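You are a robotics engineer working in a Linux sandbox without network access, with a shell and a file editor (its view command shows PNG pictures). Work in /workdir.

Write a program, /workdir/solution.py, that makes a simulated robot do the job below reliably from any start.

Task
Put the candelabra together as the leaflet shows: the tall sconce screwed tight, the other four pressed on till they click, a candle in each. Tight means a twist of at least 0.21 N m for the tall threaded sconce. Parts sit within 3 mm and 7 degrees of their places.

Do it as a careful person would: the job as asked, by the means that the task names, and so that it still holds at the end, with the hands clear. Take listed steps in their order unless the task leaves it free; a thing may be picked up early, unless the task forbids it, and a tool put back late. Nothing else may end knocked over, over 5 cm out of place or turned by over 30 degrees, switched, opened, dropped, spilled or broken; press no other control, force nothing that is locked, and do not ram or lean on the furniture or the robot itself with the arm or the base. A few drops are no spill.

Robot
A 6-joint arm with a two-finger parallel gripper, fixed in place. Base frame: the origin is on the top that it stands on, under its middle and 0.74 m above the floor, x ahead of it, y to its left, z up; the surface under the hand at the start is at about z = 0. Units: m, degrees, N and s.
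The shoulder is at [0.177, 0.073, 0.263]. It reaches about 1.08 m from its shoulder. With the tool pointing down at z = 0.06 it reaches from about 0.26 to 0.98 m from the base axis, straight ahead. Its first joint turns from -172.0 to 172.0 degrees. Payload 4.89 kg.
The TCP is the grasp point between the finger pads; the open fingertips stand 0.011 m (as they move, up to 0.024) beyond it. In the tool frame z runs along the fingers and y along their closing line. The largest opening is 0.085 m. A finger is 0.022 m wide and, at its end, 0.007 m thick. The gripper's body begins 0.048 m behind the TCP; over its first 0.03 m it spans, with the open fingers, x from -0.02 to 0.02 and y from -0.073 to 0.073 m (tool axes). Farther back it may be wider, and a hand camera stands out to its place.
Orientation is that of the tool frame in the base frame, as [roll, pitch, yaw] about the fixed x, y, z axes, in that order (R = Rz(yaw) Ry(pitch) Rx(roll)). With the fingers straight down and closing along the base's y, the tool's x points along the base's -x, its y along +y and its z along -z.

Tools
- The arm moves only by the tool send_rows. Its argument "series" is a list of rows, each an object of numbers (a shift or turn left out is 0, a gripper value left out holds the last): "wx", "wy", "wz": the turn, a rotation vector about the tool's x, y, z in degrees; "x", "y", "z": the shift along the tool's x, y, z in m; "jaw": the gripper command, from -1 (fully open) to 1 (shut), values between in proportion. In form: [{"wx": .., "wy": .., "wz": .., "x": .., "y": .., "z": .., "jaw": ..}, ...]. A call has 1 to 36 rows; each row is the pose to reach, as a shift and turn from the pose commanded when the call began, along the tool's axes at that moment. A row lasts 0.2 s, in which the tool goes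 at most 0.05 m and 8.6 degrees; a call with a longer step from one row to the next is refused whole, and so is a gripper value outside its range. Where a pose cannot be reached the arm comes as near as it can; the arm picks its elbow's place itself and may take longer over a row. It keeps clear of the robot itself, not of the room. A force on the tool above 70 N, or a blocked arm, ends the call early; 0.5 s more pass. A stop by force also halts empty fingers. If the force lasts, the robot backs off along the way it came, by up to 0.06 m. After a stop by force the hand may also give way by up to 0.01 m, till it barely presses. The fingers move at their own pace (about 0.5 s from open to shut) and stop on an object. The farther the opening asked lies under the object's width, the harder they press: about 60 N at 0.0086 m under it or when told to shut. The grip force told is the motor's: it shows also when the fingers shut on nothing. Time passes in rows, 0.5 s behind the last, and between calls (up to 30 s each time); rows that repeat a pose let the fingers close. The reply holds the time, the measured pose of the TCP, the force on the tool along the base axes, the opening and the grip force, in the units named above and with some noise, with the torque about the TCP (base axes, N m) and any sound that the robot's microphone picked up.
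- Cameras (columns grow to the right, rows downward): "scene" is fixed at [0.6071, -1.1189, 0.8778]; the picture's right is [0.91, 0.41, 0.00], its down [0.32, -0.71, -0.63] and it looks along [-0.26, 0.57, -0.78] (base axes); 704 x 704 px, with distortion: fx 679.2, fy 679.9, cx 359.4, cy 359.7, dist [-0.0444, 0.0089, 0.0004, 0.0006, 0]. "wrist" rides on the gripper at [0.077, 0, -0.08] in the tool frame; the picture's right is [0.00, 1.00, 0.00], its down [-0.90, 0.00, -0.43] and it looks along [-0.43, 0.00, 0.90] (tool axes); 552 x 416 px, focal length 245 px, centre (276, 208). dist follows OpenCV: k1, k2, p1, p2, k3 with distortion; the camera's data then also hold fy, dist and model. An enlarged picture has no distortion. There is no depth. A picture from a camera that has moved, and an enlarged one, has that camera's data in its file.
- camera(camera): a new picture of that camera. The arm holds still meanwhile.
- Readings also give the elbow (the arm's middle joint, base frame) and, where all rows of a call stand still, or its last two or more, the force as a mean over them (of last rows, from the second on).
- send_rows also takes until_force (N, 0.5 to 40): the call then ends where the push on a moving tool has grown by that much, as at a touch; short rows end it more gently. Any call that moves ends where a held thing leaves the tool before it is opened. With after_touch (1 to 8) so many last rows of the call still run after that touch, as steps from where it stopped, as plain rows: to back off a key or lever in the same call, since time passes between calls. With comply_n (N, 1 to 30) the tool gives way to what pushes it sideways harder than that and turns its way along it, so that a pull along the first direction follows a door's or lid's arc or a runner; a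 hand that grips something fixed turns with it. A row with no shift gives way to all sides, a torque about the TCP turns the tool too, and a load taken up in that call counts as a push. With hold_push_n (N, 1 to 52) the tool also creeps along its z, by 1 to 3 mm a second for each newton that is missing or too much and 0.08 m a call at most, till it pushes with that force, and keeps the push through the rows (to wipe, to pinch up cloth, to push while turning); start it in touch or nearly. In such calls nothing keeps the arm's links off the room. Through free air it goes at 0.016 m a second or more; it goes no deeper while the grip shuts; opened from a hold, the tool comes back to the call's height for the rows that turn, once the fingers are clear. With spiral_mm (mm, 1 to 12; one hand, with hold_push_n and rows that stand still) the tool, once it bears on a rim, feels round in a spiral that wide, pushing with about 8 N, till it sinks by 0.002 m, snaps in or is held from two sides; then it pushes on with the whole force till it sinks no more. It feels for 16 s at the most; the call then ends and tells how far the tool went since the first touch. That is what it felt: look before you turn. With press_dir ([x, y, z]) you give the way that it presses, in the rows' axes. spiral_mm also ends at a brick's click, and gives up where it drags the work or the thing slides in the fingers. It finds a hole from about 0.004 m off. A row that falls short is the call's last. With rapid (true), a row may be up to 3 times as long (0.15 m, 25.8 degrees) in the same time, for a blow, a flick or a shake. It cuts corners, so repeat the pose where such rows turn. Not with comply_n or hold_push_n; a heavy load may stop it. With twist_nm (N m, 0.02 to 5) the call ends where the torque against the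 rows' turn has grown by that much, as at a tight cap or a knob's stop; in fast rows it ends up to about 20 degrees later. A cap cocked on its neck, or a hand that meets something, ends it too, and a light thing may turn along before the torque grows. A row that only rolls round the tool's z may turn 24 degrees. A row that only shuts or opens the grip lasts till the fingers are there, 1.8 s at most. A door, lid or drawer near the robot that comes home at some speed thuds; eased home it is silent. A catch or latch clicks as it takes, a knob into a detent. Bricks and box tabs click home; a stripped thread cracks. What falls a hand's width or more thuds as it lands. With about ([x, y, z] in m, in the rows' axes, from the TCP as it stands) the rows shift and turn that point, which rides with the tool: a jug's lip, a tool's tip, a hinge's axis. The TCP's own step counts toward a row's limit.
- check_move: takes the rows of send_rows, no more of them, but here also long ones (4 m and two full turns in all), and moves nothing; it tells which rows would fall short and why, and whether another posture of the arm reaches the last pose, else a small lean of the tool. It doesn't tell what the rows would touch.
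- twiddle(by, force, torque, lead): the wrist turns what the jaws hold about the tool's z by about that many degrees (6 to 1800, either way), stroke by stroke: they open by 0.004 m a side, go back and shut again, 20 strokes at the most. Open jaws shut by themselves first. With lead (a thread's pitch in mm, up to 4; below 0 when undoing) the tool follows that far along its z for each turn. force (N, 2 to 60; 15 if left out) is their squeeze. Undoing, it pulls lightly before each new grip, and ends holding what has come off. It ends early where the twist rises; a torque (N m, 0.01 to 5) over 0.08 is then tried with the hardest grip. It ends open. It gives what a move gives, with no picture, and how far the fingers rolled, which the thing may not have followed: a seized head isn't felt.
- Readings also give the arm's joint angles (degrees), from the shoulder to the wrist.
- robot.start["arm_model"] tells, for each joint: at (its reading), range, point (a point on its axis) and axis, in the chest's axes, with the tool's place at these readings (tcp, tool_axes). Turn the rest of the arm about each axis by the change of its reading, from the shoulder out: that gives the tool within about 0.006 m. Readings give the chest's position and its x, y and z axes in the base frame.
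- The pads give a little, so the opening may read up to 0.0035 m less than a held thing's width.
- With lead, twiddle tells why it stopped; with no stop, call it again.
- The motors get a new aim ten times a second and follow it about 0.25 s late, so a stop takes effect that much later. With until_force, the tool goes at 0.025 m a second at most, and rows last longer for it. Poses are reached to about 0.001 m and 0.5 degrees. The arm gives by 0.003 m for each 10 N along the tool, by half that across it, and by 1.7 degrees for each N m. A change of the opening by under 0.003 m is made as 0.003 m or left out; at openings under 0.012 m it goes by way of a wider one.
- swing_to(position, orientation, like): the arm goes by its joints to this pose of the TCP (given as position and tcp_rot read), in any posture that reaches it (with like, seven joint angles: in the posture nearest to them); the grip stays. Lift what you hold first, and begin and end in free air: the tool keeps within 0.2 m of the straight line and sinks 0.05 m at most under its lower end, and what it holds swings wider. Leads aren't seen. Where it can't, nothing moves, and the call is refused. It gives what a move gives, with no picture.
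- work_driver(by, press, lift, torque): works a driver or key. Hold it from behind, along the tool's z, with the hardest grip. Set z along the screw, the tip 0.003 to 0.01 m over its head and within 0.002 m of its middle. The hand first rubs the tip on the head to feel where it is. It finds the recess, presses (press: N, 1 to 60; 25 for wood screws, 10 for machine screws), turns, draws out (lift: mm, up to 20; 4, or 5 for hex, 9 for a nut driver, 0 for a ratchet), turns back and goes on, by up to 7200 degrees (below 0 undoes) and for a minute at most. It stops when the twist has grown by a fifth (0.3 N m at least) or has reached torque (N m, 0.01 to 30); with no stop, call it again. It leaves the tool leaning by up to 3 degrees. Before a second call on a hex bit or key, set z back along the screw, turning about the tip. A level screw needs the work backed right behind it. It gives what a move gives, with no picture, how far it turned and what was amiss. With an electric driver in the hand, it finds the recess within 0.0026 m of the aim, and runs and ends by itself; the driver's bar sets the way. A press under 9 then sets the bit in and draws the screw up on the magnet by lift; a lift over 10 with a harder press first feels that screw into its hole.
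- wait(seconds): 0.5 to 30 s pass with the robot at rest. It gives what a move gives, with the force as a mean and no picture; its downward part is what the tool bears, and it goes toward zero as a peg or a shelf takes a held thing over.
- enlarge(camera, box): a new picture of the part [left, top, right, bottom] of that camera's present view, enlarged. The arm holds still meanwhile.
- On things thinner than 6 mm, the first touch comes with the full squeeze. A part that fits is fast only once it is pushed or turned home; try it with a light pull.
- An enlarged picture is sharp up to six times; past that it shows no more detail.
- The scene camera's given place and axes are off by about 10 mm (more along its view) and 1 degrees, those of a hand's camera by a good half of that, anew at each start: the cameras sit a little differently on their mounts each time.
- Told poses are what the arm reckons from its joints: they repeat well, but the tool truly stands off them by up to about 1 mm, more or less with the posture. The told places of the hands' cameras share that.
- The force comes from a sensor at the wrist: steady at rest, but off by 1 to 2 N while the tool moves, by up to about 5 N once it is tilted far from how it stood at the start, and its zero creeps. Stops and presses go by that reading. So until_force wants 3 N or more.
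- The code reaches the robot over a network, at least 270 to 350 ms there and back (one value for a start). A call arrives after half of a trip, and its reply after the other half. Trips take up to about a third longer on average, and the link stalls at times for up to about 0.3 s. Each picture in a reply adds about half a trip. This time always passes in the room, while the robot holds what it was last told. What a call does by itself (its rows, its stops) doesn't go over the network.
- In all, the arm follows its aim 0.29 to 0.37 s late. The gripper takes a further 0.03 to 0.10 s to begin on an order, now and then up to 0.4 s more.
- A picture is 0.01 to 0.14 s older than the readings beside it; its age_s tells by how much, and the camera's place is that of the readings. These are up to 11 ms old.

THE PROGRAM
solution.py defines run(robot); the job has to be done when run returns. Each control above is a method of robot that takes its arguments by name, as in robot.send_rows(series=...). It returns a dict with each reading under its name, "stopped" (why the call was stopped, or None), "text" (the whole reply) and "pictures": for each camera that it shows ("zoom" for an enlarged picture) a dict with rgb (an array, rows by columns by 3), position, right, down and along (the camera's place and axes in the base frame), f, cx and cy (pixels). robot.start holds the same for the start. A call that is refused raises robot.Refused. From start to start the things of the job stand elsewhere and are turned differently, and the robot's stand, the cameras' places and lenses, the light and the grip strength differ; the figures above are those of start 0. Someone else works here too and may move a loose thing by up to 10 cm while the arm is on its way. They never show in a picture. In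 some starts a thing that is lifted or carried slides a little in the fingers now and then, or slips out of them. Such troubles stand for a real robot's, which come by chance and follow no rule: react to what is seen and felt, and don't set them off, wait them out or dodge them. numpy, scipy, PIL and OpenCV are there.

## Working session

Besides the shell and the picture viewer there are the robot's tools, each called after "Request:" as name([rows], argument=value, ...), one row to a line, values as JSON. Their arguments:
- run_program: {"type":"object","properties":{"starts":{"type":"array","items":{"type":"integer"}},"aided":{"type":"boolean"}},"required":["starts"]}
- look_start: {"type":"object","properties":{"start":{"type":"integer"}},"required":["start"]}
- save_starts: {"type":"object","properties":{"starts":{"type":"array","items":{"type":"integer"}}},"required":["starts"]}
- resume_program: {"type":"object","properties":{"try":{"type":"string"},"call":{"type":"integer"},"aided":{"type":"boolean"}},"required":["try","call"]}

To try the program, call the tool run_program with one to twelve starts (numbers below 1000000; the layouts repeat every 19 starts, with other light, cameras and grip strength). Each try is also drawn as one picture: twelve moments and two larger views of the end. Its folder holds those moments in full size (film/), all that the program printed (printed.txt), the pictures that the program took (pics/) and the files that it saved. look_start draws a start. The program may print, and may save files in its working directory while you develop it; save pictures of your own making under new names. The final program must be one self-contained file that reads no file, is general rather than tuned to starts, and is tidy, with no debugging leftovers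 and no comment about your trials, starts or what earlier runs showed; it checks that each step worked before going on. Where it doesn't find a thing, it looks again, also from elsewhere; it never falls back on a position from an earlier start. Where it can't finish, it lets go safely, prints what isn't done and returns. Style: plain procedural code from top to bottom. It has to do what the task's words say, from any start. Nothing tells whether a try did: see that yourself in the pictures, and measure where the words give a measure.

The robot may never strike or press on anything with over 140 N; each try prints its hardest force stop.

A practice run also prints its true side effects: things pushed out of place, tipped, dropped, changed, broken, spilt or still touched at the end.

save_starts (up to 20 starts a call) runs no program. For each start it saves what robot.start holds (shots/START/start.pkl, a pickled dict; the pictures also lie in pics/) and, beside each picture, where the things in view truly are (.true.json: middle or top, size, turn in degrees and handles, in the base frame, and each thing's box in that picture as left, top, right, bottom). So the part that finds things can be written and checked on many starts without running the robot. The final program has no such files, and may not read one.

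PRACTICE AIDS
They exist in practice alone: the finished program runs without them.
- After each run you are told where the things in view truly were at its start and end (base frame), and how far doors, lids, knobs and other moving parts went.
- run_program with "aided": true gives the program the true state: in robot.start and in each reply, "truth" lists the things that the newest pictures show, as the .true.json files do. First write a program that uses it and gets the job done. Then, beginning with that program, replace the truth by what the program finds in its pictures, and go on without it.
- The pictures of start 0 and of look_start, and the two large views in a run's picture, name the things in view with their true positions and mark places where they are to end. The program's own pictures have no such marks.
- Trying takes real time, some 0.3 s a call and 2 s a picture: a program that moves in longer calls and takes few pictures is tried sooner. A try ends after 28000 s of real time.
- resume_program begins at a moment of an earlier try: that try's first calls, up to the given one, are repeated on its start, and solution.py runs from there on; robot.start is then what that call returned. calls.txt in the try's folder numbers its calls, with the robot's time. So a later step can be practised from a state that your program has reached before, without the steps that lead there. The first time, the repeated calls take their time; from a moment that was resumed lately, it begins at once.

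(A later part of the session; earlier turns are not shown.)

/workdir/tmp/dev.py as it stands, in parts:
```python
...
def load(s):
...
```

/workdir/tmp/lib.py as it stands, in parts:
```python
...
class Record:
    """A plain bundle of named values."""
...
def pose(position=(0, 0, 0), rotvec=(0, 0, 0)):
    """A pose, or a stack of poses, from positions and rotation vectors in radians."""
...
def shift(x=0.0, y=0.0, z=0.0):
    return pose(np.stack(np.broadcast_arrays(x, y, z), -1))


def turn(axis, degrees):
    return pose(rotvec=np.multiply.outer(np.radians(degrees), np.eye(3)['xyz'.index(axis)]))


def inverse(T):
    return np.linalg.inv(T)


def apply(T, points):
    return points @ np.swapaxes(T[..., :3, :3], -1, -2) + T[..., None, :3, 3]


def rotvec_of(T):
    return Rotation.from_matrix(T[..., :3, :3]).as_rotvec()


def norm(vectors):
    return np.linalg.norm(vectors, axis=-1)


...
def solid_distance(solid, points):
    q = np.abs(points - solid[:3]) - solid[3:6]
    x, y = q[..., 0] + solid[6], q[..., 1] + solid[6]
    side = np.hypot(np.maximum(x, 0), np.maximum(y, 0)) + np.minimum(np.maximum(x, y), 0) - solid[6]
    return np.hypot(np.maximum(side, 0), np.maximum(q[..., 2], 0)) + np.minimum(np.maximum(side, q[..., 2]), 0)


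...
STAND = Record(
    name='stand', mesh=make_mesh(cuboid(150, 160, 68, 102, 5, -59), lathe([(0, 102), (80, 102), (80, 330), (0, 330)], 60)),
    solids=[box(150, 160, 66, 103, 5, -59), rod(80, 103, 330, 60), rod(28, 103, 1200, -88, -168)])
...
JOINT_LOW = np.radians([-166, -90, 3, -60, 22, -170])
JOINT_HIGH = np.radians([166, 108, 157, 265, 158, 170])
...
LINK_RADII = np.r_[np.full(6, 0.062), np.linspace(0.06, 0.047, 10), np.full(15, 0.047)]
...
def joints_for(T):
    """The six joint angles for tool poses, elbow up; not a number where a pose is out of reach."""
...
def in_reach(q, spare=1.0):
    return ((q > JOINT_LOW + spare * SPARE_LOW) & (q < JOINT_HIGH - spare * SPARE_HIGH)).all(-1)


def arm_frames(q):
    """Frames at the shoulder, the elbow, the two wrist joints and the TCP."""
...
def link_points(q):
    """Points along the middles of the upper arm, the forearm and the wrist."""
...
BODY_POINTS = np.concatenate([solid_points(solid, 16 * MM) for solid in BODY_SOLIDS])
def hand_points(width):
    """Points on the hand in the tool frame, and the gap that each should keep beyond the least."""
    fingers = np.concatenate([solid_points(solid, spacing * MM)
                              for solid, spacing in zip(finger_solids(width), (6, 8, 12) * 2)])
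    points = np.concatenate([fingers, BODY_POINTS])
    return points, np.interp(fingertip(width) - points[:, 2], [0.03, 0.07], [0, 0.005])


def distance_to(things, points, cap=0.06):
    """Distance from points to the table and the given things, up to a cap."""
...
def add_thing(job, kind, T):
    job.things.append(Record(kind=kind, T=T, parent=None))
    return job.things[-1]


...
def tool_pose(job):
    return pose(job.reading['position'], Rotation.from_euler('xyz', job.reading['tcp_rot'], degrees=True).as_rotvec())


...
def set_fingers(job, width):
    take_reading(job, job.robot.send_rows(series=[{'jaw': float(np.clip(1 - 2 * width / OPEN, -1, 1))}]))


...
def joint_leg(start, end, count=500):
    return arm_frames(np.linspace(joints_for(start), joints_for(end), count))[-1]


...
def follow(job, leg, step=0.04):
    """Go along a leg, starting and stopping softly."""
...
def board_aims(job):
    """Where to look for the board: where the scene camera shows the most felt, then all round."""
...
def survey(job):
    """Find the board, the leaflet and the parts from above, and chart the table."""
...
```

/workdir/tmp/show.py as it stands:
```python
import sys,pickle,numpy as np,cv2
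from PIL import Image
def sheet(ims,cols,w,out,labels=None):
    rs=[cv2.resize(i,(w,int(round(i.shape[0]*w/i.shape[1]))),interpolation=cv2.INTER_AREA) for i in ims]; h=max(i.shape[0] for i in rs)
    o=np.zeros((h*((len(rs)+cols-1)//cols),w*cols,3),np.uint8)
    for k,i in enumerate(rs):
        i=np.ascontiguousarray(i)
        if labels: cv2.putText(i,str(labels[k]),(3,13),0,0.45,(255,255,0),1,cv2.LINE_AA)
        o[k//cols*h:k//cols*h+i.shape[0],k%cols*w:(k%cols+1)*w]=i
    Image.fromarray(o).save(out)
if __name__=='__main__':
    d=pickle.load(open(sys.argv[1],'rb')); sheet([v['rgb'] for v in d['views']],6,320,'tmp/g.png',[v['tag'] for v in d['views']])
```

```bash
cd /workdir && cat runs/025_start16/trace.txt; cat > tmp/v3.py <<'EOF'
from dev import *
for s in range(19):
    st=pickle.load(open(f'shots/{s}/start.pkl','rb'))
    job=Record(reading=st); T=tool_pose(job)
    print(s,st['position'],st['tcp_rot'],st['joint angles'],np.degrees(joints_for(T)).round(),in_reach(joints_for(T),0))
EOF
python3 tmp/v3.py
```

```text
   1    1.9 send n5   -> p[  82.9 -597.3  419.7] r[-180.     0.1 -180. ] f[-0.8  0.  -0.6] t[0.02, -0.13, -0.02] w85.3 g0  
   2    4.8 send n10   -> p[ 130.1 -442.6  624.6] r[-180.     0.1 -180. ] f[-0.4  0.5 -0.4] t[-0.09, -0.07, -0.02] w85.3 g0  
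   3    6.4 send n3   -> p[ 129.9 -444.1  624.2] r[-180.     0.1 -180. ] f[-0.4  0.6 -0.4] t[-0.09, -0.07, -0.01] w85.3 g0  
0 [0.4732, -0.4133, 0.2765] [-180.0, 0.0, -179.9] [-58.3, 14.9, 0.0, 98.5, 113.3, 90.0, -58.3] [-58.  15.  98. 113.  90. -58.] True
1 [-0.0138, -0.5553, 0.2914] [-180.0, 0.0, -180.0] [-111.4, 10.9, 0.0, 101.1, 112.0, 90.0, -111.4] [-111.   11.  101.  112.   90. -111.] True
2 [0.5774, -0.061, 0.2844] [-180.0, 0.0, 180.0] [-21.6, 6.1, 0.0, 107.8, 113.9, 90.0, -21.6] [-22.   6. 108. 114.  90. -22.] True
3 [0.5946, -0.2331, 0.2594] [180.0, 0.0, -180.0] [-36.8, 15.7, 0.0, 100.2, 115.9, 90.1, -36.8] [-37.  16. 100. 116.  90. -37.] True
4 [0.4681, -0.3556, 0.2801] [-179.8, 0.1, -179.9] [-55.4, 9.0, 0.0, 105.3, 114.4, 90.0, -55.4] [-55.   9. 105. 114.  90. -55.] True
5 [0.3676, -0.4638, 0.2798] [179.9, -0.1, 180.0] [-70.4, 11.1, 0.0, 102.6, 113.7, 90.0, -70.4] [-70.  11. 103. 114.  90. -70.] True
6 [0.4583, -0.3915, 0.3038] [-179.9, 0.0, -179.9] [-58.4, 10.1, 0.0, 100.2, 110.3, 90.0, -58.4] [-58.  10. 100. 110.  90. -58.] True
7 [-0.0488, -0.5585, 0.3021] [180.0, 0.0, 179.8] [-114.6, 11.6, 0.0, 98.6, 110.2, 90.0, -114.4] [-115.   12.   99.  110.   90. -114.] True
8 [0.1811, -0.4479, 0.2829] [-179.9, 0.0, -180.0] [-91.7, -1.7, 0.0, 116.2, 114.6, 90.0, -91.7] [-92.  -2. 116. 115.  90. -92.] True
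9 [0.5455, -0.3315, 0.3573] [-180.0, 0.1, -179.9] [-47.5, 11.9, 0.0, 89.8, 101.8, 89.9, -47.6] [-47.  12.  90. 102.  90. -48.] True
10 [0.332, -0.5051, 0.3366] [-180.0, 0.0, 180.0] [-75.2, 10.8, 0.0, 94.3, 105.0, 90.0, -75.2] [-75.  11.  94. 105.  90. -75.] True
11 [0.4424, -0.2668, 0.3189] [180.0, 0.0, -180.0] [-51.6, -3.3, 0.0, 112.1, 108.8, 90.0, -51.6] [-52.  -3. 112. 109.  90. -52.] True
12 [0.0299, -0.5279, 0.3363] [-180.0, 0.0, 180.0] [-108.0, 4.7, 0.0, 101.4, 106.0, 90.0, -107.9] [-108.    5.  101.  106.   90. -108.] True
13 [0.2607, -0.3518, 0.272] [-179.9, 0.0, 179.9] [-79.6, -9.8, 0.0, 125.2, 115.5, 90.0, -79.5] [-79. -10. 125. 115.  90. -79.] True
14 [0.4543, -0.185, 0.3521] [-179.9, -0.1, 180.0] [-43.0, -9.1, 0.0, 112.1, 103.0, 90.1, -43.0] [-43.  -9. 112. 103.  90. -43.] True
15 [0.2982, 0.3378, 0.3089] [179.9, 0.0, 179.9] [35.9, -10.7, 0.0, 120.1, 109.4, 90.0, 36.0] [ 36. -11. 120. 109.  90.  36.] True
16 [0.0827, -0.5973, 0.3363] [-180.0, 0.1, -180.0] [-100.8, 14.0, 0.0, 90.3, 104.3, 89.9, -100.8] [-101.   14.   90.  104.   90. -101.] True
17 [0.2124, -0.4315, 0.263] [-179.9, 0.0, -180.0] [-87.6, -1.3, 0.0, 119.1, 117.9, 90.0, -87.7] [-87.  -1. 119. 118.  90. -87.] True
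18 [0.2696, -0.4502, 0.2741] [-180.0, 0.0, -180.0] [-80.7, 3.4, 0.0, 112.5, 115.9, 90.0, -80.7] [-81.   3. 112. 116.  90. -81.] True
```

```bash
cd /workdir && cat runs/025_start16/calls.txt; cat > tmp/v4.py <<'EOF'
from dev import *
import lib
st=pickle.load(open(f'shots/16/start.pkl','rb'))
class R:
    start=st
    def send_rows(s,series,**o):
        r=series[-1]; T=s.T@pose([r['x'],r['y'],r['z']],np.radians([r['wx'],r['wy'],r['wz']])); s.T=T
        print(len(series),T[:3,3]*1000,np.degrees(joints_for(T)))
        return dict(position=T[:3,3],tcp_rot=Rotation.from_matrix(T[:3,:3]).as_euler('xyz',degrees=True),width=0.085,stopped=None)
job = Record(robot=R(), reading=st, things=[], foot=None, held=None, clicked=False,mount=pose(), balance=1.0, told_offsets=[], lost_at=[], tried_at=[])
job.aim=job.robot.T=tool_pose(job); add_thing(job,STAND,pose())
try: survey(job)
except AttributeError as e: print(e)
print(board_aims(job)[0])
EOF
python3 tmp/v4.py
```

```text
1 1.9 s send_rows
2 4.8 s send_rows
3 6.4 s send_rows
5 [  82.7 -597.3  420. ] [-100.75   12.34   80.03   92.34   89.9  -100.75]
10 [ 134.71 -422.58  641.45] [-98.07  -4.24  64.16  59.91  90.   -98.07]
'R' object has no attribute 'enlarge'
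[ 0.26 -0.42  0.  ]
```

```bash
cd /workdir && head -4 runs/023_start4/trace.txt | cut -c1-150; head -4 runs/022_start8/trace.txt | cut -c1-150; cp tmp/lib.py solution.py; cat >> solution.py <<'EOF'

def run(robot):
    job = Record(robot=robot, reading=robot.start, things=[], foot=None, held=None, clicked=False, mount=pose(), balance=1.0, told_offsets=[], lost_at=[], tried_at=[])
    job.aim = tool_pose(job); add_thing(job, STAND, pose())
    try:
        survey(job)
    except RuntimeError as e:
        print(e); print(job.reading['text'])
    def check(q):
        leg = joint_leg(job.aim, arm_frames(np.radians(q))[-1], 20)[1:]
        steps = inverse(job.aim) @ leg
        rows = [dict(zip(('x', 'y', 'z', 'wx', 'wy', 'wz'), v)) for v in np.c_[steps[:, :3, 3], np.degrees(rotvec_of(steps))].round(6).tolist()]
        print(q, leg[-1][:3,3].round(3).tolist(), robot.check_move(series=rows)['text'][:600])
    for q in ([-98,-4,64,60,90,-98],[-80,-4,64,60,90,-80],[-60,-4,64,60,90,-60],[-110,0,80,80,90,-98],[-120,10,90,100,90,-98],[-80,0,40,40,90,-80]):
        check(q)
EOF
```

```text
   1    2.1 send n6   -> p[ 468.1 -355.2  419.9] r[-179.8    0.1 -179.9] f[ 0.1  0.  -0.7] t[0.02, 0.02, -0.02] w85.2 g0  
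   2    5.4 send n11   -> p[ 236.6 -486.9  641.2] r[179.8  -0.1 119.9] f[ 0.8  0.1 -0.4] t[0.01, 0.13, 0.0] w85.2 g0  
   4   17.4 send n12   -> p[ 228.5 -774.8  401. ] r[179.8  -0.2 120. ] f[-0.2 -0.2  0.4] t[0.03, -0.02, 0.01] w85.2 g0  
   6   20.5 send n8   -> p[ 267.2 -541.8  404.6] r[-179.8  -14.7  100. ] f[ 0.6 -0.7 -0.2] t[0.09, 0.07, 0.02] w85.2 g0  
   1    2.0 send n6   -> p[ 180.7 -447.5  420.2] r[-179.9    0.  -180. ] f[-0.2 -0.2  0.1] t[0.03, -0.02, -0.01] w85.3 g0  
   2    5.8 send n14   -> p[ 239.8 -349.5  586.1] r[-180.    15.1  100. ] f[-0.1 -0.9 -0.5] t[0.11, -0.02, -0.02] w85.3 g0  
   4   11.5 send n14   -> p[ 239.  -725.3  372.3] r[-180.    14.7  100. ] f[0.1 0.  0.3] t[0.02, 0.04, -0.03] w85.3 g0  
   6   14.5 send n8   -> p[ 256.3 -494.6  400.9] r[179.9   0.2 100. ] f[ 0.2 -0.7  0.2] t[0.12, 0.02, -0.01] w85.3 g0  
```

Request:
run_program(starts=[16], aided=true)

```text
start 16: the program ran to its end; ended at 7 s after 8 calls; force stops 0; side effects: none; picture: runs/026_start16/film.png
truly, at the start (base frame, m): iron candelabra foot middle [0.43, -0.538, 0.068], turned -106.0 degrees; long cross arm middle [0.212, -0.774, 0.018], turned 90.0 degrees; short red candle middle [0.38, -0.34, 0.068], turned 90.0 degrees; short red candle middle [0.38, -0.28, 0.068], turned 90.0 degrees; short cross arm middle [0.22, -0.319, 0.018], turned 90.0 degrees; short red candle middle [0.381, -0.22, 0.068], turned 90.0 degrees; short red candle middle [0.315, -0.309, 0.068], turned 90.0 degrees; oak spacer bead middle [0.304, -0.687, 0.025], turned 68.0 degrees; short red candle middle [0.315, -0.249, 0.068], turned 90.0 degrees; drip sconce middle [0.298, -0.823, 0.026], turned -134.0 degrees; drip sconce middle [0.377, -0.88,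 0.026], turned 90.0 degrees; drip sconce middle [0.432, -0.789, 0.019], turned 38.0 degrees; drip sconce middle [0.378, -0.72, 0.026], turned 90.0 degrees; tall threaded sconce middle [0.452, -0.343, 0.015], turned 7.0 degrees; candelabra leaflet middle [0.017, -0.554, 0.133], turned 91.0 degrees; blue felt board middle [0.294, -0.554, 0.018], turned 90.0 degrees
truly, at the end (base frame, m): iron candelabra foot middle [0.43, -0.538, 0.068], turned -106.0 degrees; long cross arm middle [0.212, -0.774, 0.018], turned 90.0 degrees; short red candle middle [0.38, -0.34, 0.068], turned 90.0 degrees; short red candle middle [0.38, -0.28, 0.068], turned 90.0 degrees; short cross arm middle [0.22, -0.319, 0.018], turned 90.0 degrees; short red candle middle [0.381, -0.22, 0.068], turned 90.0 degrees; short red candle middle [0.315, -0.309, 0.068], turned 90.0 degrees; oak spacer bead middle [0.304, -0.687, 0.025], turned 68.0 degrees; short red candle middle [0.315, -0.249, 0.068], turned 90.0 degrees; drip sconce middle [0.298, -0.823, 0.026], turned -134.0 degrees; drip sconce middle [0.377, -0.88, 0.026], turned 90.0 degrees; drip sconce middle [0.432, -0.789, 0.019], turned 38.0 degrees; drip sconce middle [0.378, -0.72, 0.026], turned 90.0 degrees; tall threaded sconce middle [0.452, -0.343, 0.015], turned 7.0 degrees
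a move fell short (None)
time_s: 4.8
position: [0.13, -0.4425, 0.6246]
tcp_rot: [-180.0, 0.1, -180.0]
ft_force: [-0.1, 0.5, -0.3]
torque: [-0.09, -0.03, -0.02]
width: 0.0853
grasp_force: 0.1
joint angles: [-98.4, -2.9, 0.0, 65.7, 62.8, 89.9, -98.4]
elbow: [0.07, 0.02, 0.6881]
out of reach, approached as far as the arm can: row 9 (row 9: the arm would meet the robot's body; short by 0.015 m and 0.0 degrees)
joints allow a turn about the tool's z of: [270.0, -70.0]
chest position: [-0.0001, -0.0002, 0.2632]
chest axes: [[1.0, 0.0, 0.0], [0.0, 1.0, 0.0], [0.0, 0.0, 1.0]]
[-98, -4, 64, 60, 90, -98] [0.135, -0.425, 0.641] would fall short: row 3, 4, 5, 6, 7, 8, 9, 10, 11, 12, 13, 14, 15, 16, 17, 18, 19 (row 3: the arm would meet the robot's body; short by 0.003 m and 0.0 degrees; no clear posture reaches the last pose from here; it does with the tool turned by [-11.0, 11.0, 0.0] degrees about the base axes)
[-80, -4, 64, 60, 90, -80] [0.262, -0.381, 0.641] every row is in reach
[-60, -4, 64, 60, 90, -60] [0.38, -0.288, 0.641] every row is in reach
[-110, 0, 80, 80, 90, -98] [0.019, -0.503, 0.514] every row is in reach
[-120, 10, 90, 100, 90, -98] [-0.105, -0.552, 0.371] would fall short: row 15, 16, 17, 18, 19 (row 15: the arm would meet the robot's body; short by 0.017 m and 1.0 degrees; no clear posture reaches the last pose from here; it does with the tool turned by [6.0, 14.0, 0.0] degrees about the base axes)
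[-80, 0, 40, 40, 90, -80] [0.252, -0.324, 0.746] would fall short: row 1, 2, 3, 4, 5, 6, 7, 8, 9, 10, 11, 12, 13, 14, 15, 16, 17, 18, 19 (row 1: the arm would meet the robot's body; short by 0.007 m and 0.0 degrees; another posture of the arm reaches the last pose)
```

```bash
cd /workdir && cp tmp/lib.py solution.py; cat >> solution.py <<'EOF'

def run(robot):
    job = Record(robot=robot, reading=robot.start, things=[], foot=None, held=None, clicked=False, mount=pose(), balance=1.0, told_offsets=[], lost_at=[], tried_at=[])
    job.aim = tool_pose(job); stand = add_thing(job, STAND, pose())
    follow(job, joint_leg(job.aim, arm_frames(np.radians([-55, 5, 85, 90, 90, 0]))[-1]))
    set_fingers(job, 0.04)
    rng = np.random.default_rng(1); n = 60000
    P = pose(rng.uniform([-0.25, -0.9, 0.02], [0.7, 0.5, 0.75], (n, 3)) * np.c_[np.ones((n, 2)), rng.choice([0.2, 1], n)] + [0, 0, 0.02]) @ turn('z', rng.uniform(0, 360, n)) @ turn('y', 180 + rng.uniform(0, 62, n)) @ turn('z', rng.uniform(0, 360, n))
    q = joints_for(P); lo, hi = JOINT_LOW.copy(), JOINT_HIGH.copy(); hi[2] = np.radians(163)
    ok = ((q > lo) & (q < hi)).all(1) & (q[:, 0] < 1.3); P, q = P[ok], q[ok]
    L = link_points(q); H = apply(P, BODY_POINTS[::5])
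    pole = (solid_distance(STAND.solids[2], L) - LINK_RADII).min(1)
    body = np.minimum(distance_to([Record(kind=Record(solids=STAND.solids[:2]), T=shift(z=5))], H + [0, 0, 5], 0.2).min(1), (distance_to([Record(kind=Record(solids=STAND.solids[:2]), T=shift(z=5))], L + [0, 0, 5], 0.2) - LINK_RADII).min(1))
    own = norm(H[:, :, None] - L[:, None, :16]).min((1, 2))
    groups = [np.flatnonzero((pole < 0.03) & (pole > -0.03))[:250], np.flatnonzero((body < 0.02) & (body > -0.02) & (pole > 0.06))[:300], np.flatnonzero((own < 0.1) & (body > 0.02) & (pole > 0.06))[:200],
              np.flatnonzero((q[:, 2] > 2.6) & (body > 0.02) & (pole > 0.06))[:150], np.flatnonzero((pole > 0.06) & (body > 0.02) & (own > 0.1))[:150]]
    print([len(g) for g in groups]); out = []
    for g, ids in enumerate(groups):
        for k in ids:
            share = 1 - (1 - np.linspace(0, 1, 31)[1:]) ** 2
            qs = joints_for(job.aim) + share[:, None] * (q[k] - joints_for(job.aim))
            steps = inverse(job.aim) @ arm_frames(qs)[-1]
            rows = [dict(zip(('x', 'y', 'z', 'wx', 'wy', 'wz'), v)) for v in np.c_[steps[:, :3, 3], np.degrees(rotvec_of(steps))].round(6).tolist()]
            try: r = robot.check_move(series=rows); out.append((g, qs, r['text']))
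            except robot.Refused as e: out.append((g, qs, 'REFUSED ' + str(e)))
    print(r.keys()); _pickle.dump(out, open('probe.pkl', 'wb'))
EOF
```

```text
(no output)
```

Request:
run_program(starts=[0], aided=true)

```text
start 0: the program ran to its end; ended at 328 s after 1052 calls; force stops 0; side effects: none; picture: runs/027_start0/film.png
truly, at the start (base frame, m): iron candelabra foot middle [0.365, -0.601, 0.069], turned 89.0 degrees; long cross arm middle [0.186, -0.827, 0.018], turned 105.0 degrees; short red candle middle [0.38, -0.335, 0.068], turned 90.0 degrees; short red candle middle [0.38, -0.275, 0.068], turned 90.0 degrees; short cross arm middle [0.22, -0.315, 0.018], turned 90.0 degrees; short red candle middle [0.38, -0.215, 0.068], turned 90.0 degrees; short red candle middle [0.315, -0.305, 0.068], turned 90.0 degrees; oak spacer bead middle [0.3, -0.75, 0.025], turned 90.0 degrees; short red candle middle [0.315, -0.245, 0.068], turned 90.0 degrees; drip sconce middle [0.305, -0.835, 0.026], turned 90.0 degrees; drip sconce middle [0.412, -0.857, 0.026], turned 12.0 degrees; drip sconce middle [0.38, -0.795, 0.026], turned 90.0 degrees; drip sconce middle [0.53, -0.757, 0.017], turned 161.0 degrees; tall threaded sconce middle [0.482, -0.486, 0.015], turned 151.0 degrees; blue felt board middle [0.295, -0.55, 0.018], turned 90.0 degrees
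truly, at the end (base frame, m): iron candelabra foot middle [0.365, -0.601, 0.069], turned 89.0 degrees; long cross arm middle [0.186, -0.827, 0.018], turned 105.0 degrees; short red candle middle [0.38, -0.335, 0.068], turned 90.0 degrees; short red candle middle [0.38, -0.275, 0.068], turned 90.0 degrees; short cross arm middle [0.22, -0.315, 0.018], turned 90.0 degrees; short red candle middle [0.38, -0.215, 0.068], turned 90.0 degrees; short red candle middle [0.315, -0.305, 0.068], turned 90.0 degrees; oak spacer bead middle [0.3, -0.75, 0.025], turned 90.0 degrees; short red candle middle [0.315, -0.245, 0.068], turned 90.0 degrees; drip sconce middle [0.305, -0.835, 0.026], turned 90.0 degrees; drip sconce middle [0.412, -0.857, 0.026], turned 12.0 degrees; drip sconce middle [0.38, -0.795, 0.026], turned 90.0 degrees; drip sconce middle [0.53, -0.757, 0.017], turned 161.0 degrees; tall threaded sconce middle [0.482, -0.486, 0.015], turned 151.0 degrees
[250, 300, 200, 150, 150]
dict_keys(['stopped', 'text', 'every row is in reach', 'truth', 'pictures'])
```

```bash
cd /workdir && cat > tmp/k1.py <<'EOF'
from dev import *
import re,collections
out=pickle.load(open('runs/027_start0/probe.pkl','rb'))
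C=collections.Counter(); Q=[];Y=[];G=[];W=[]
for g,qs,t in out:
    if t.startswith('every'): C[g,'ok']+=1; Q+=list(qs);Y+=[0]*30;G+=[g]*30;W+=['']*30; continue
    m=re.match(r'would fall short: row ([\d, ]+) \(row (\d+): ([^;]*);',t)
    if not m: C[g,t[:60]]+=1; continue
    k=int(m.group(2))-1; C[g,m.group(3)]+=1
    Q+=list(qs[:k+1]);Y+=[0]*k+[1];G+=[g]*(k+1);W+=['']*k+[m.group(3)]
for k,v in sorted(C.items()): print(k,v)
Q,Y,G,W=map(np.array,(Q,Y,G,W)); pickle.dump((Q,Y,G,W),open('tmp/k1.pkl','wb'))
L=link_points(Q); P=arm_frames(Q)[-1]; H=apply(P,hand_points(0.04)[0])
st=lambda ids,pts:np.min([solid_distance(STAND.solids[i],pts) for i in ids],0)
F=dict(pole=(st([2],L)-LINK_RADII).min(1),poleh=st([2],H).min(1),plate=st([0],H).min(1),base=st([1],H).min(1),platel=(st([0],L)-LINK_RADII).min(1),basel=(st([1],L)-LINK_RADII)[:,6:].min(1),own=norm(apply(P,BODY_POINTS[::5])[:,:,None]-L[:,None,:16]).min((1,2)))
for w in set(W)-{''}:
    print(w)
    for i in np.flatnonzero(W==w)[::max(1,(W==w).sum()//45)]: print('  ',G[i],np.degrees(Q[i]).round(),' '.join('%s %.0f'%(k,v[i]*1000) for k,v in F.items()),(st([2],L[i])-LINK_RADII).argmin())
for k,v in F.items(): print(k,np.percentile(v[Y==0],[0,0.1,0.5,1,2,5])*1000)
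print(np.degrees(Q[Y==0]).min(0),np.degrees(Q[Y==0]).max(0))
EOF
python3 tmp/k1.py
```

```text
(0, 'joint 6 at its end (1 is at the shoulder)') 13
(0, 'ok') 104
(0, "the arm would meet the robot's body") 133
(1, 'joint 6 at its end (1 is at the shoulder)') 14
(1, 'ok') 85
(1, "the arm would meet the robot's body") 201
(2, 'joint 6 at its end (1 is at the shoulder)') 17
(2, 'ok') 178
(2, "the arm would meet the robot's body") 5
(3, 'joint 6 at its end (1 is at the shoulder)') 21
(3, 'ok') 115
(3, "the arm would meet the robot's body") 14
(4, 'joint 3 at its end (1 is at the shoulder)') 1
(4, 'joint 6 at its end (1 is at the shoulder)') 14
(4, 'ok') 135
joint 3 at its end (1 is at the shoulder)
   4 [ -16.   12.   34.   46.   69. -145.] pole 186 poleh 587 plate 709 base 549 platel 294 basel 289 own 176 6
joint 6 at its end (1 is at the shoulder)
   0 [-114.   44.   72.  105.   88.  126.] pole 19 poleh 462 plate 448 base 584 platel 242 basel 261 own 154 6
   0 [-106.   31.   93.  132.  101.  129.] pole 7 poleh 414 plate 411 base 530 platel 270 basel 266 own 138 6
   0 [  29.  -10.  101.   66.   95. -105.] pole 70 poleh 477 plate 338 base 224 platel 295 basel 292 own 138 6
   0 [-102.    3.  115.  157.   75.  140.] pole 29 poleh 336 plate 433 base 431 platel 300 basel 236 own 168 10
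   0 [-103.   16.  103.  136.   68.  138.] pole 22 poleh 400 plate 432 base 487 platel 291 basel 262 own 176 8
   0 [-98.  12.  81.  95.  88. 140.] pole 39 poleh 392 plate 466 base 497 platel 295 basel 288 own 153 8
   0 [-106.   36.  133.  187.   62.  133.] pole 17 poleh 287 plate 218 base 350 platel 99 basel 167 own 182 6
   0 [-105.   -6.   97.   85.   84.  131.] pole 21 poleh 254 plate 368 base 353 platel 300 basel 296 own 160 12
   0 [-101.    5.   61.   64.   97.  138.] pole 32 poleh 289 plate 540 base 466 platel 299 basel 296 own 144 10
   0 [-105.   29.   95.  128.   96.  131.] pole 10 poleh 402 plate 392 base 511 platel 273 basel 265 own 144 6
   0 [-106.   36.   88.   88.   65.  123.] pole 21 poleh 389 plate 326 base 470 platel 259 basel 264 own 176 6
   0 [-102.   23.   95.   83.   67.  128.] pole 23 poleh 353 plate 288 base 410 platel 283 basel 269 own 176 7
   0 [-101.   34.   87.  133.  103.  136.] pole 34 poleh 464 plate 462 base 570 platel 265 basel 266 own 135 6
   1 [  13.   31.  141.  181.  124. -118.] pole 301 poleh 500 plate 209 base 242 platel 155 basel 129 own 109 0
   1 [  21.    2.  140.  142.   75. -109.] pole 152 poleh 517 plate 203 base 242 platel 257 basel 119 own 161 6
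   1 [  13.    8.  135.  141.   82. -113.] pole 188 poleh 539 plate 225 base 268 platel 269 basel 147 own 154 6
   1 [  18.    6.  146.  136.   79. -114.] pole 174 poleh 446 plate 116 base 170 platel 201 basel 89 own 157 6
   1 [  26.   36.  135.  198.   97. -102.] pole 303 poleh 609 plate 280 base 334 platel 168 basel 160 own 137 0
   1 [ 40.  23. 148. 177.  43. -89.] pole 257 poleh 522 plate 230 base 259 platel 137 basel 84 own 193 0
   1 [ 48.  -1. 149. 137.  88. -81.] pole 132 poleh 398 plate 126 base 144 platel 207 basel 64 own 146 6
   1 [  14.   -2.  140.  135.   93. -115.] pole 126 poleh 478 plate 179 base 205 platel 272 basel 121 own 140 6
   1 [  -3.    3.  151.  170.   83. -128.] pole 149 poleh 474 plate 197 base 212 platel 197 basel 56 own 154 6
   1 [ 25.   1. 157. 167.  71. -99.] pole 146 poleh 454 plate 150 base 181 platel 176 basel 21 own 166 6
   1 [ 43.  13. 155. 177.  88. -85.] pole 221 poleh 443 plate 147 base 177 platel 147 basel 38 own 148 0
   1 [   2.   -2.  148.  148.   52. -128.] pole 124 poleh 508 plate 216 base 236 platel 231 basel 76 own 188 6
   1 [   4.   -9.  147.  153.   96. -129.] pole 93 poleh 462 plate 209 base 199 platel 249 basel 79 own 140 6
   1 [   8.   21.  133.  121.  117. -116.] pole 267 poleh 425 plate 152 base 174 platel 236 basel 159 own 115 6
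   2 [ 60.  37. 121. 145. 134. -63.] pole 261 poleh 590 plate 266 base 318 platel 257 basel 212 own 54 0
   2 [  13.    7.   91.   90.  134. -115.] pole 178 poleh 613 plate 513 base 406 platel 299 basel 291 own 95 6
   2 [  -2.   22.  124.  148.  124. -131.] pole 259 poleh 558 plate 336 base 338 platel 285 basel 197 own 108 6
   2 [  -0.   42.  136.  179.  137. -127.] pole 327 poleh 469 plate 232 base 247 platel 155 basel 162 own 82 0
   2 [ 58.  20. 130. 132. 116. -65.] pole 219 poleh 499 plate 190 base 231 platel 250 basel 170 own 89 0
   2 [  22.   11.  117.  119.  123. -106.] pole 214 poleh 572 plate 309 base 307 platel 296 basel 222 own 108 6
   2 [ 60.  36.  99.  93. 122. -52.] pole 259 poleh 617 plate 292 base 344 platel 268 basel 259 own 77 0
   2 [ 28.   0. 130. 108. 122. -95.] pole 136 poleh 461 plate 185 base 187 platel 299 basel 175 own 109 6
   2 [ 53.  52.  74.  73. 122. -57.] pole 310 poleh 707 plate 374 base 432 platel 242 basel 261 own 76 0
   2 [-91.  50.  98. 161. 133. 142.] pole 122 poleh 429 plate 380 base 517 platel 230 basel 259 own 90 6
   2 [ 64.  20. 134. 147. 116. -63.] pole 207 poleh 510 plate 216 base 248 platel 230 basel 154 own 89 0
   2 [  30.   30.   95.  121.  132. -102.] pole 286 poleh 734 plate 443 base 466 platel 279 basel 265 own 100 0
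   2 [-85.  51.  86. 169. 127. 140.] pole 149 poleh 536 plate 467 base 600 platel 230 basel 261 own 100 6
   2 [ -37.   -3.  136.  126.  137. -159.] pole 135 poleh 340 plate 182 base 212 platel 285 basel 141 own 88 6
   2 [ -42.   29.   74.   89.  134. -161.] pole 214 poleh 611 plate 473 base 528 platel 280 basel 270 own 94 6
   2 [  22.    9.  111.  113.  137. -100.] pole 198 poleh 597 plate 386 base 337 platel 298 basel 245 own 92 6
   2 [ 49.  43.  85.  83. 127. -61.] pole 297 poleh 690 plate 356 base 415 platel 257 basel 262 own 66 0
   3 [  -5.  -10.  147.  141.   94. -135.] pole 101 poleh 429 plate 186 base 174 platel 259 basel 80 own 145 6
   3 [ -11.    5.  147.  177.   87. -137.] pole 158 poleh 492 plate 260 base 249 platel 214 basel 80 own 153 6
   3 [-106.  -35.  149.  103.   85.  132.] pole 42 poleh 153 plate 66 base 98 platel 217 basel 80 own 159 16
   3 [  25.    7.  131.  155.  108. -103.] pole 187 poleh 579 plate 289 base 308 platel 292 basel 166 own 123 6
   3 [ 45.  -3. 139. 118.  98. -83.] pole 114 poleh 422 plate 129 base 153 platel 251 basel 125 own 134 6
   3 [  29.   23.  146.  157.   49. -103.] pole 269 poleh 508 plate 200 base 240 platel 152 basel 96 own 188 0
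   3 [  25.    5.  144.  160.  110. -107.] pole 167 poleh 492 plate 184 base 219 platel 224 basel 97 own 121 6
   3 [  14.   17.  150.  167.   89. -111.] pole 248 poleh 457 plate 129 base 185 platel 158 basel 69 own 145 6
   3 [   8.   -7.  154.  142.   86. -118.] pole 98 poleh 407 plate 97 base 134 platel 189 basel 38 own 149 6
   3 [  24.    2.  132.  101.  100. -102.] pole 152 poleh 422 plate 104 base 147 platel 252 basel 162 own 133 6
   3 [   9.    2.  136.  121.  116. -115.] pole 147 poleh 431 plate 175 base 172 platel 268 basel 139 own 115 6
   3 [ 31.  20. 134. 152. 114. -96.] pole 258 poleh 539 plate 211 base 267 platel 233 basel 155 own 118 0
   3 [  20.   23.  136.  166.   73. -111.] pole 277 poleh 583 plate 253 base 308 platel 208 basel 145 own 164 0
   3 [ 30.  22. 150. 173. 105. -97.] pole 265 poleh 447 plate 114 base 172 platel 137 basel 74 own 127 0
   3 [ 33.  13. 133. 152.  52. -90.] pole 226 poleh 604 plate 309 base 333 platel 263 basel 157 own 186 6
   3 [   5.   -4.  150.  148.   90. -122.] pole 117 poleh 440 plate 138 base 169 platel 222 basel 61 own 145 6
   3 [ 51.  31. 141. 203.  96. -76.] pole 260 poleh 568 plate 263 base 300 platel 147 basel 129 own 134 0
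   3 [  -5.   -4.  148.  129.   56. -137.] pole 118 poleh 462 plate 159 base 189 platel 230 basel 72 own 186 6
   3 [ 36.  25. 144. 197.  47. -79.] pole 265 poleh 566 plate 281 base 295 platel 151 basel 107 own 191 0
   3 [ 43.  14. 143. 132.  80. -86.] pole 224 poleh 427 plate 127 base 169 platel 195 basel 105 own 157 0
   3 [ 29.  29. 135. 178.  69. -98.] pole 284 poleh 609 plate 276 base 333 platel 193 basel 154 own 168 0
   4 [   6.   22.  129.  166.   96. -124.] pole 271 poleh 604 plate 322 base 348 platel 263 basel 178 own 139 6
   4 [ 39.  24. 114. 127.  88. -90.] pole 258 poleh 641 plate 316 base 366 platel 286 basel 231 own 149 0
   4 [ 33.   7. 130. 119. 115. -88.] pole 184 poleh 487 plate 178 base 213 platel 289 basel 170 own 108 6
   4 [  -5.  -10.  147.  141.   94. -135.] pole 101 poleh 429 plate 186 base 174 platel 259 basel 80 own 145 6
   4 [-89.  30. 107. 124.  95. 147.] pole 68 poleh 377 plate 267 base 417 platel 274 basel 247 own 142 6
   4 [  17.   11.  103.  102.   95. -109.] pole 207 poleh 628 plate 364 base 358 platel 297 basel 265 own 139 6
   4 [   8.   59.   51.   65.   98. -115.] pole 353 poleh 778 plate 491 base 527 platel 214 basel 262 own 135 0
   4 [ -11.    5.  147.  177.   87. -137.] pole 158 poleh 492 plate 260 base 249 platel 214 basel 80 own 153 6
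   4 [   3.   11.   96.  106.   76. -125.] pole 199 poleh 680 plate 470 base 429 platel 296 basel 278 own 161 6
   4 [  22.   15.  122.  136.   92. -104.] pole 241 poleh 612 plate 298 base 341 platel 294 basel 204 own 142 6
   4 [  25.   32.   82.   91.   99. -101.] pole 297 poleh 732 plate 423 base 460 platel 274 basel 267 own 134 0
   4 [ 66.  28. 146. 199.  74. -56.] pole 226 poleh 517 plate 244 base 266 platel 138 basel 103 own 164 0
   4 [  -6.   22.  108.  126.  119. -132.] pole 254 poleh 614 plate 413 base 402 platel 285 basel 247 own 118 6
   4 [ -13.   18.  131.  161.  103. -142.] pole 223 poleh 540 plate 321 base 325 platel 275 basel 168 own 137 6
the arm would meet the robot's body
   0 [-119.   41.  120.  204.   88. -132.] pole -11 poleh 302 plate 298 base 437 platel 125 basel 217 own 150 6
   0 [ 26. -41. 102.  92.  61. -91.] pole 2 poleh 404 plate 556 base 364 platel 249 basel 260 own 178 8
   0 [-112.  -27.  121.   86.   71.   52.] pole -20 poleh 171 plate 258 base 200 platel 283 basel 243 own 167 16
   0 [-107.  -19.  100.   86.   86.   87.] pole 13 poleh 202 plate 390 base 312 platel 292 basel 280 own 149 16
   0 [-112.   32.  131.  179.   95.   75.] pole -14 poleh 230 plate 199 base 345 platel 124 basel 175 own 141 6
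   0 [ 56. -17.  82.  53. 118.  81.] pole 16 poleh 418 plate 503 base 314 platel 290 basel 283 own 115 6
   0 [-111.   -0.   68.   72.   82.  -77.] pole -3 poleh 236 plate 545 base 471 platel 300 basel 298 own 154 11
   0 [-109.   27.  146.  218.   91.   33.] pole -1 poleh 202 plate 172 base 277 platel 96 basel 102 own 143 6
   0 [-115.   -8.  108.   86.   90.  -19.] pole -15 poleh 145 plate 275 base 266 platel 299 basel 271 own 152 12
   0 [-100.   -5.   70.   63.   90.  110.] pole 38 poleh 249 plate 517 base 415 platel 300 basel 296 own 146 12
   0 [-116.    7.  116.  131.   75.  -89.] pole -21 poleh 267 plate 299 base 373 platel 297 basel 228 own 163 10
   0 [-121.   44.   94.  177.   53. -108.] pole -1 poleh 445 plate 451 base 583 platel 241 basel 261 own 184 6
   0 [-115.   38.   66.   87.   84.    3.] pole -8 poleh 404 plate 441 base 533 platel 255 basel 264 own 159 6
   0 [ 40. -20.  72.  55. 107.  74.] pole -2 poleh 410 plate 563 base 369 platel 286 basel 279 own 128 6
   0 [-118.    4.  120.  124.   90.  -47.] pole -28 poleh 177 plate 250 base 305 platel 298 basel 218 own 148 11
   0 [-113.   16.  112.  128.  114.  -15.] pole -12 poleh 220 plate 273 base 354 platel 291 basel 238 own 120 9
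   0 [-111.   27.  115.  121.  124.  -43.] pole -9 poleh 191 plate 175 base 329 platel 245 basel 228 own 78 6
   0 [ 14. -42. 154. 110.  84. -23.] pole 42 poleh 325 plate 96 base 51 platel 222 basel 53 own 160 8
   0 [-112.   31.  124.  190.   80.  -24.] pole -12 poleh 292 plate 268 base 402 platel 167 basel 200 own 165 6
   1 [-57.  40. 156. 181. 141. 125.] pole 147 poleh 182 plate -7 base 81 platel 61 basel 36 own 77 16
   1 [ -87.    7.  160.  166.  117. -151.] pole 63 poleh 121 plate -11 base 103 platel 91 basel 2 own 121 16
   1 [-40. -53. 148.  85. 101.   2.] pole 137 poleh 242 plate 117 base 14 platel 239 basel 80 own 139 16
   1 [ 56.   8. 155. 143. 130. -63.] pole 182 poleh 339 plate 29 base 66 platel 150 basel 34 own 62 0
   1 [  -1.   16.  159.  143.  111. -101.] pole 228 poleh 280 plate -11 base 17 platel 82 basel 21 own 121 6
   1 [  1. -17. 150.  90.  86. -48.] pole 80 poleh 300 plate 36 base 26 platel 161 basel 65 own 153 6
   1 [ -35.  -34.  128.   47.   97. -103.] pole 142 poleh 248 plate 212 base 21 platel 272 basel 142 own 136 11
   1 [ 13.  63. 150. 263.  63. 136.] pole 290 poleh 497 plate 165 base 221 platel 10 basel 39 own 160 16
   1 [-74.  50. 154. 230. 121. -28.] pole 100 poleh 192 plate -7 base 139 platel 28 basel 41 own 96 16
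   1 [-81.   1. 142. 105. 113. -84.] pole 91 poleh 151 plate -2 base 74 platel 127 basel 110 own 107 11
   1 [-71. -22. 149.  91. 119.  37.] pole 106 poleh 144 plate 48 base -1 platel 169 basel 67 own 112 16
   1 [ -40.  -32.  159.  108.   96. -143.] pole 145 poleh 257 plate 18 base 12 platel 164 basel 8 own 145 12
   1 [-54.  -0. 160. 152. 129. 157.] pole 134 poleh 197 plate -6 base 79 platel 137 basel 0 own 103 8
   1 [ -42.   20.  160.  177.  117. -160.] pole 173 poleh 258 plate 44 base 108 platel 119 basel 17 own 118 16
   1 [ 30.   4. 154. 115. 130. 107.] pole 164 poleh 274 plate 7 base 6 platel 101 basel 40 own 100 6
   1 [-10.  51. 156. 235.  78. -78.] pole 244 poleh 444 plate 169 base 195 platel 45 basel 25 own 158 16
   1 [ 47.  23. 150. 124. 109. 134.] pole 245 poleh 281 plate 9 base 40 platel 104 basel 78 own 126 0
   1 [-45. -13. 160. 154.  85.  52.] pole 142 poleh 329 plate 123 base 125 platel 199 basel -6 own 152 10
   1 [ -7.  19. 160. 189.  76. -50.] pole 233 poleh 404 plate 118 base 141 platel 127 basel 17 own 163 6
   1 [-75. -64. 153. 101. 117.  51.] pole 126 poleh 148 plate 130 base -4 platel 208 basel 67 own 115 16
   1 [-26. -32. 141.  75.  78. -56.] pole 134 poleh 304 plate 122 base 42 platel 265 basel 122 own 159 10
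   1 [-84. -40. 160. 130.  89. -68.] pole 93 poleh 176 plate 68 base 66 platel 200 basel 17 own 145 16
   1 [-60.   1. 156. 141. 115.  46.] pole 129 poleh 203 plate -10 base 70 platel 130 basel 24 own 116 9
   1 [ -39.    1.  149.   98.   97. -115.] pole 136 poleh 271 plate 16 base 12 platel 147 basel 68 own 136 6
   1 [ 56.  -4. 160. 154.  87. 124.] pole 109 poleh 369 plate 121 base 125 platel 175 basel 0 own 154 6
   1 [-74. -47. 138.  73.  97.  52.] pole 98 poleh 213 plate 158 base 22 platel 245 basel 122 own 137 16
   1 [ 50.  15. 160. 183. 138. 106.] pole 215 poleh 381 plate 73 base 106 platel 133 basel 13 own 90 0
   1 [-86.  48. 145. 230.  86. 115.] pole 81 poleh 289 plate 116 base 267 platel 17 basel 104 own 152 16
   1 [-113.  -28.  160.  181.   79.   29.] pole 57 poleh 142 plate 184 base 154 platel 210 basel -1 own 157 16
   2 [-93. -47. 159. 127. 145. -54.] pole 97 poleh 17 plate 155 base 30 platel 240 basel 27 own 35 16
   3 [  5. -44. 150.  94.  85.  24.] pole 70 poleh 325 plate 84 base 49 platel 231 basel 82 own 151 9
   3 [  12.   17.  158.  171.   82. -114.] pole 245 poleh 416 plate 84 base 141 platel 135 basel 28 own 154 6
pole [-17.37 -10.17  -2.78   2.28   8.64  24.13]
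poleh [ 19.03  49.08 105.57 136.53 170.67 221.46]
plate [-8.75 -1.42 10.91 22.38 41.04 83.37]
base [-10.93   6.4   24.7   41.14  62.59 102.9 ]
platel [  3.85  11.85  29.95  49.68  76.28 125.4 ]
basel [-1.    3.1   9.86 14.91 21.48 44.11]
own [11.52 38.84 53.78 61.26 69.16 83.86]
[-129.52  -63.49    9.56  -12.06   30.06 -169.71] [ 73.46  84.62 160.18 261.83 151.39 168.24]
```

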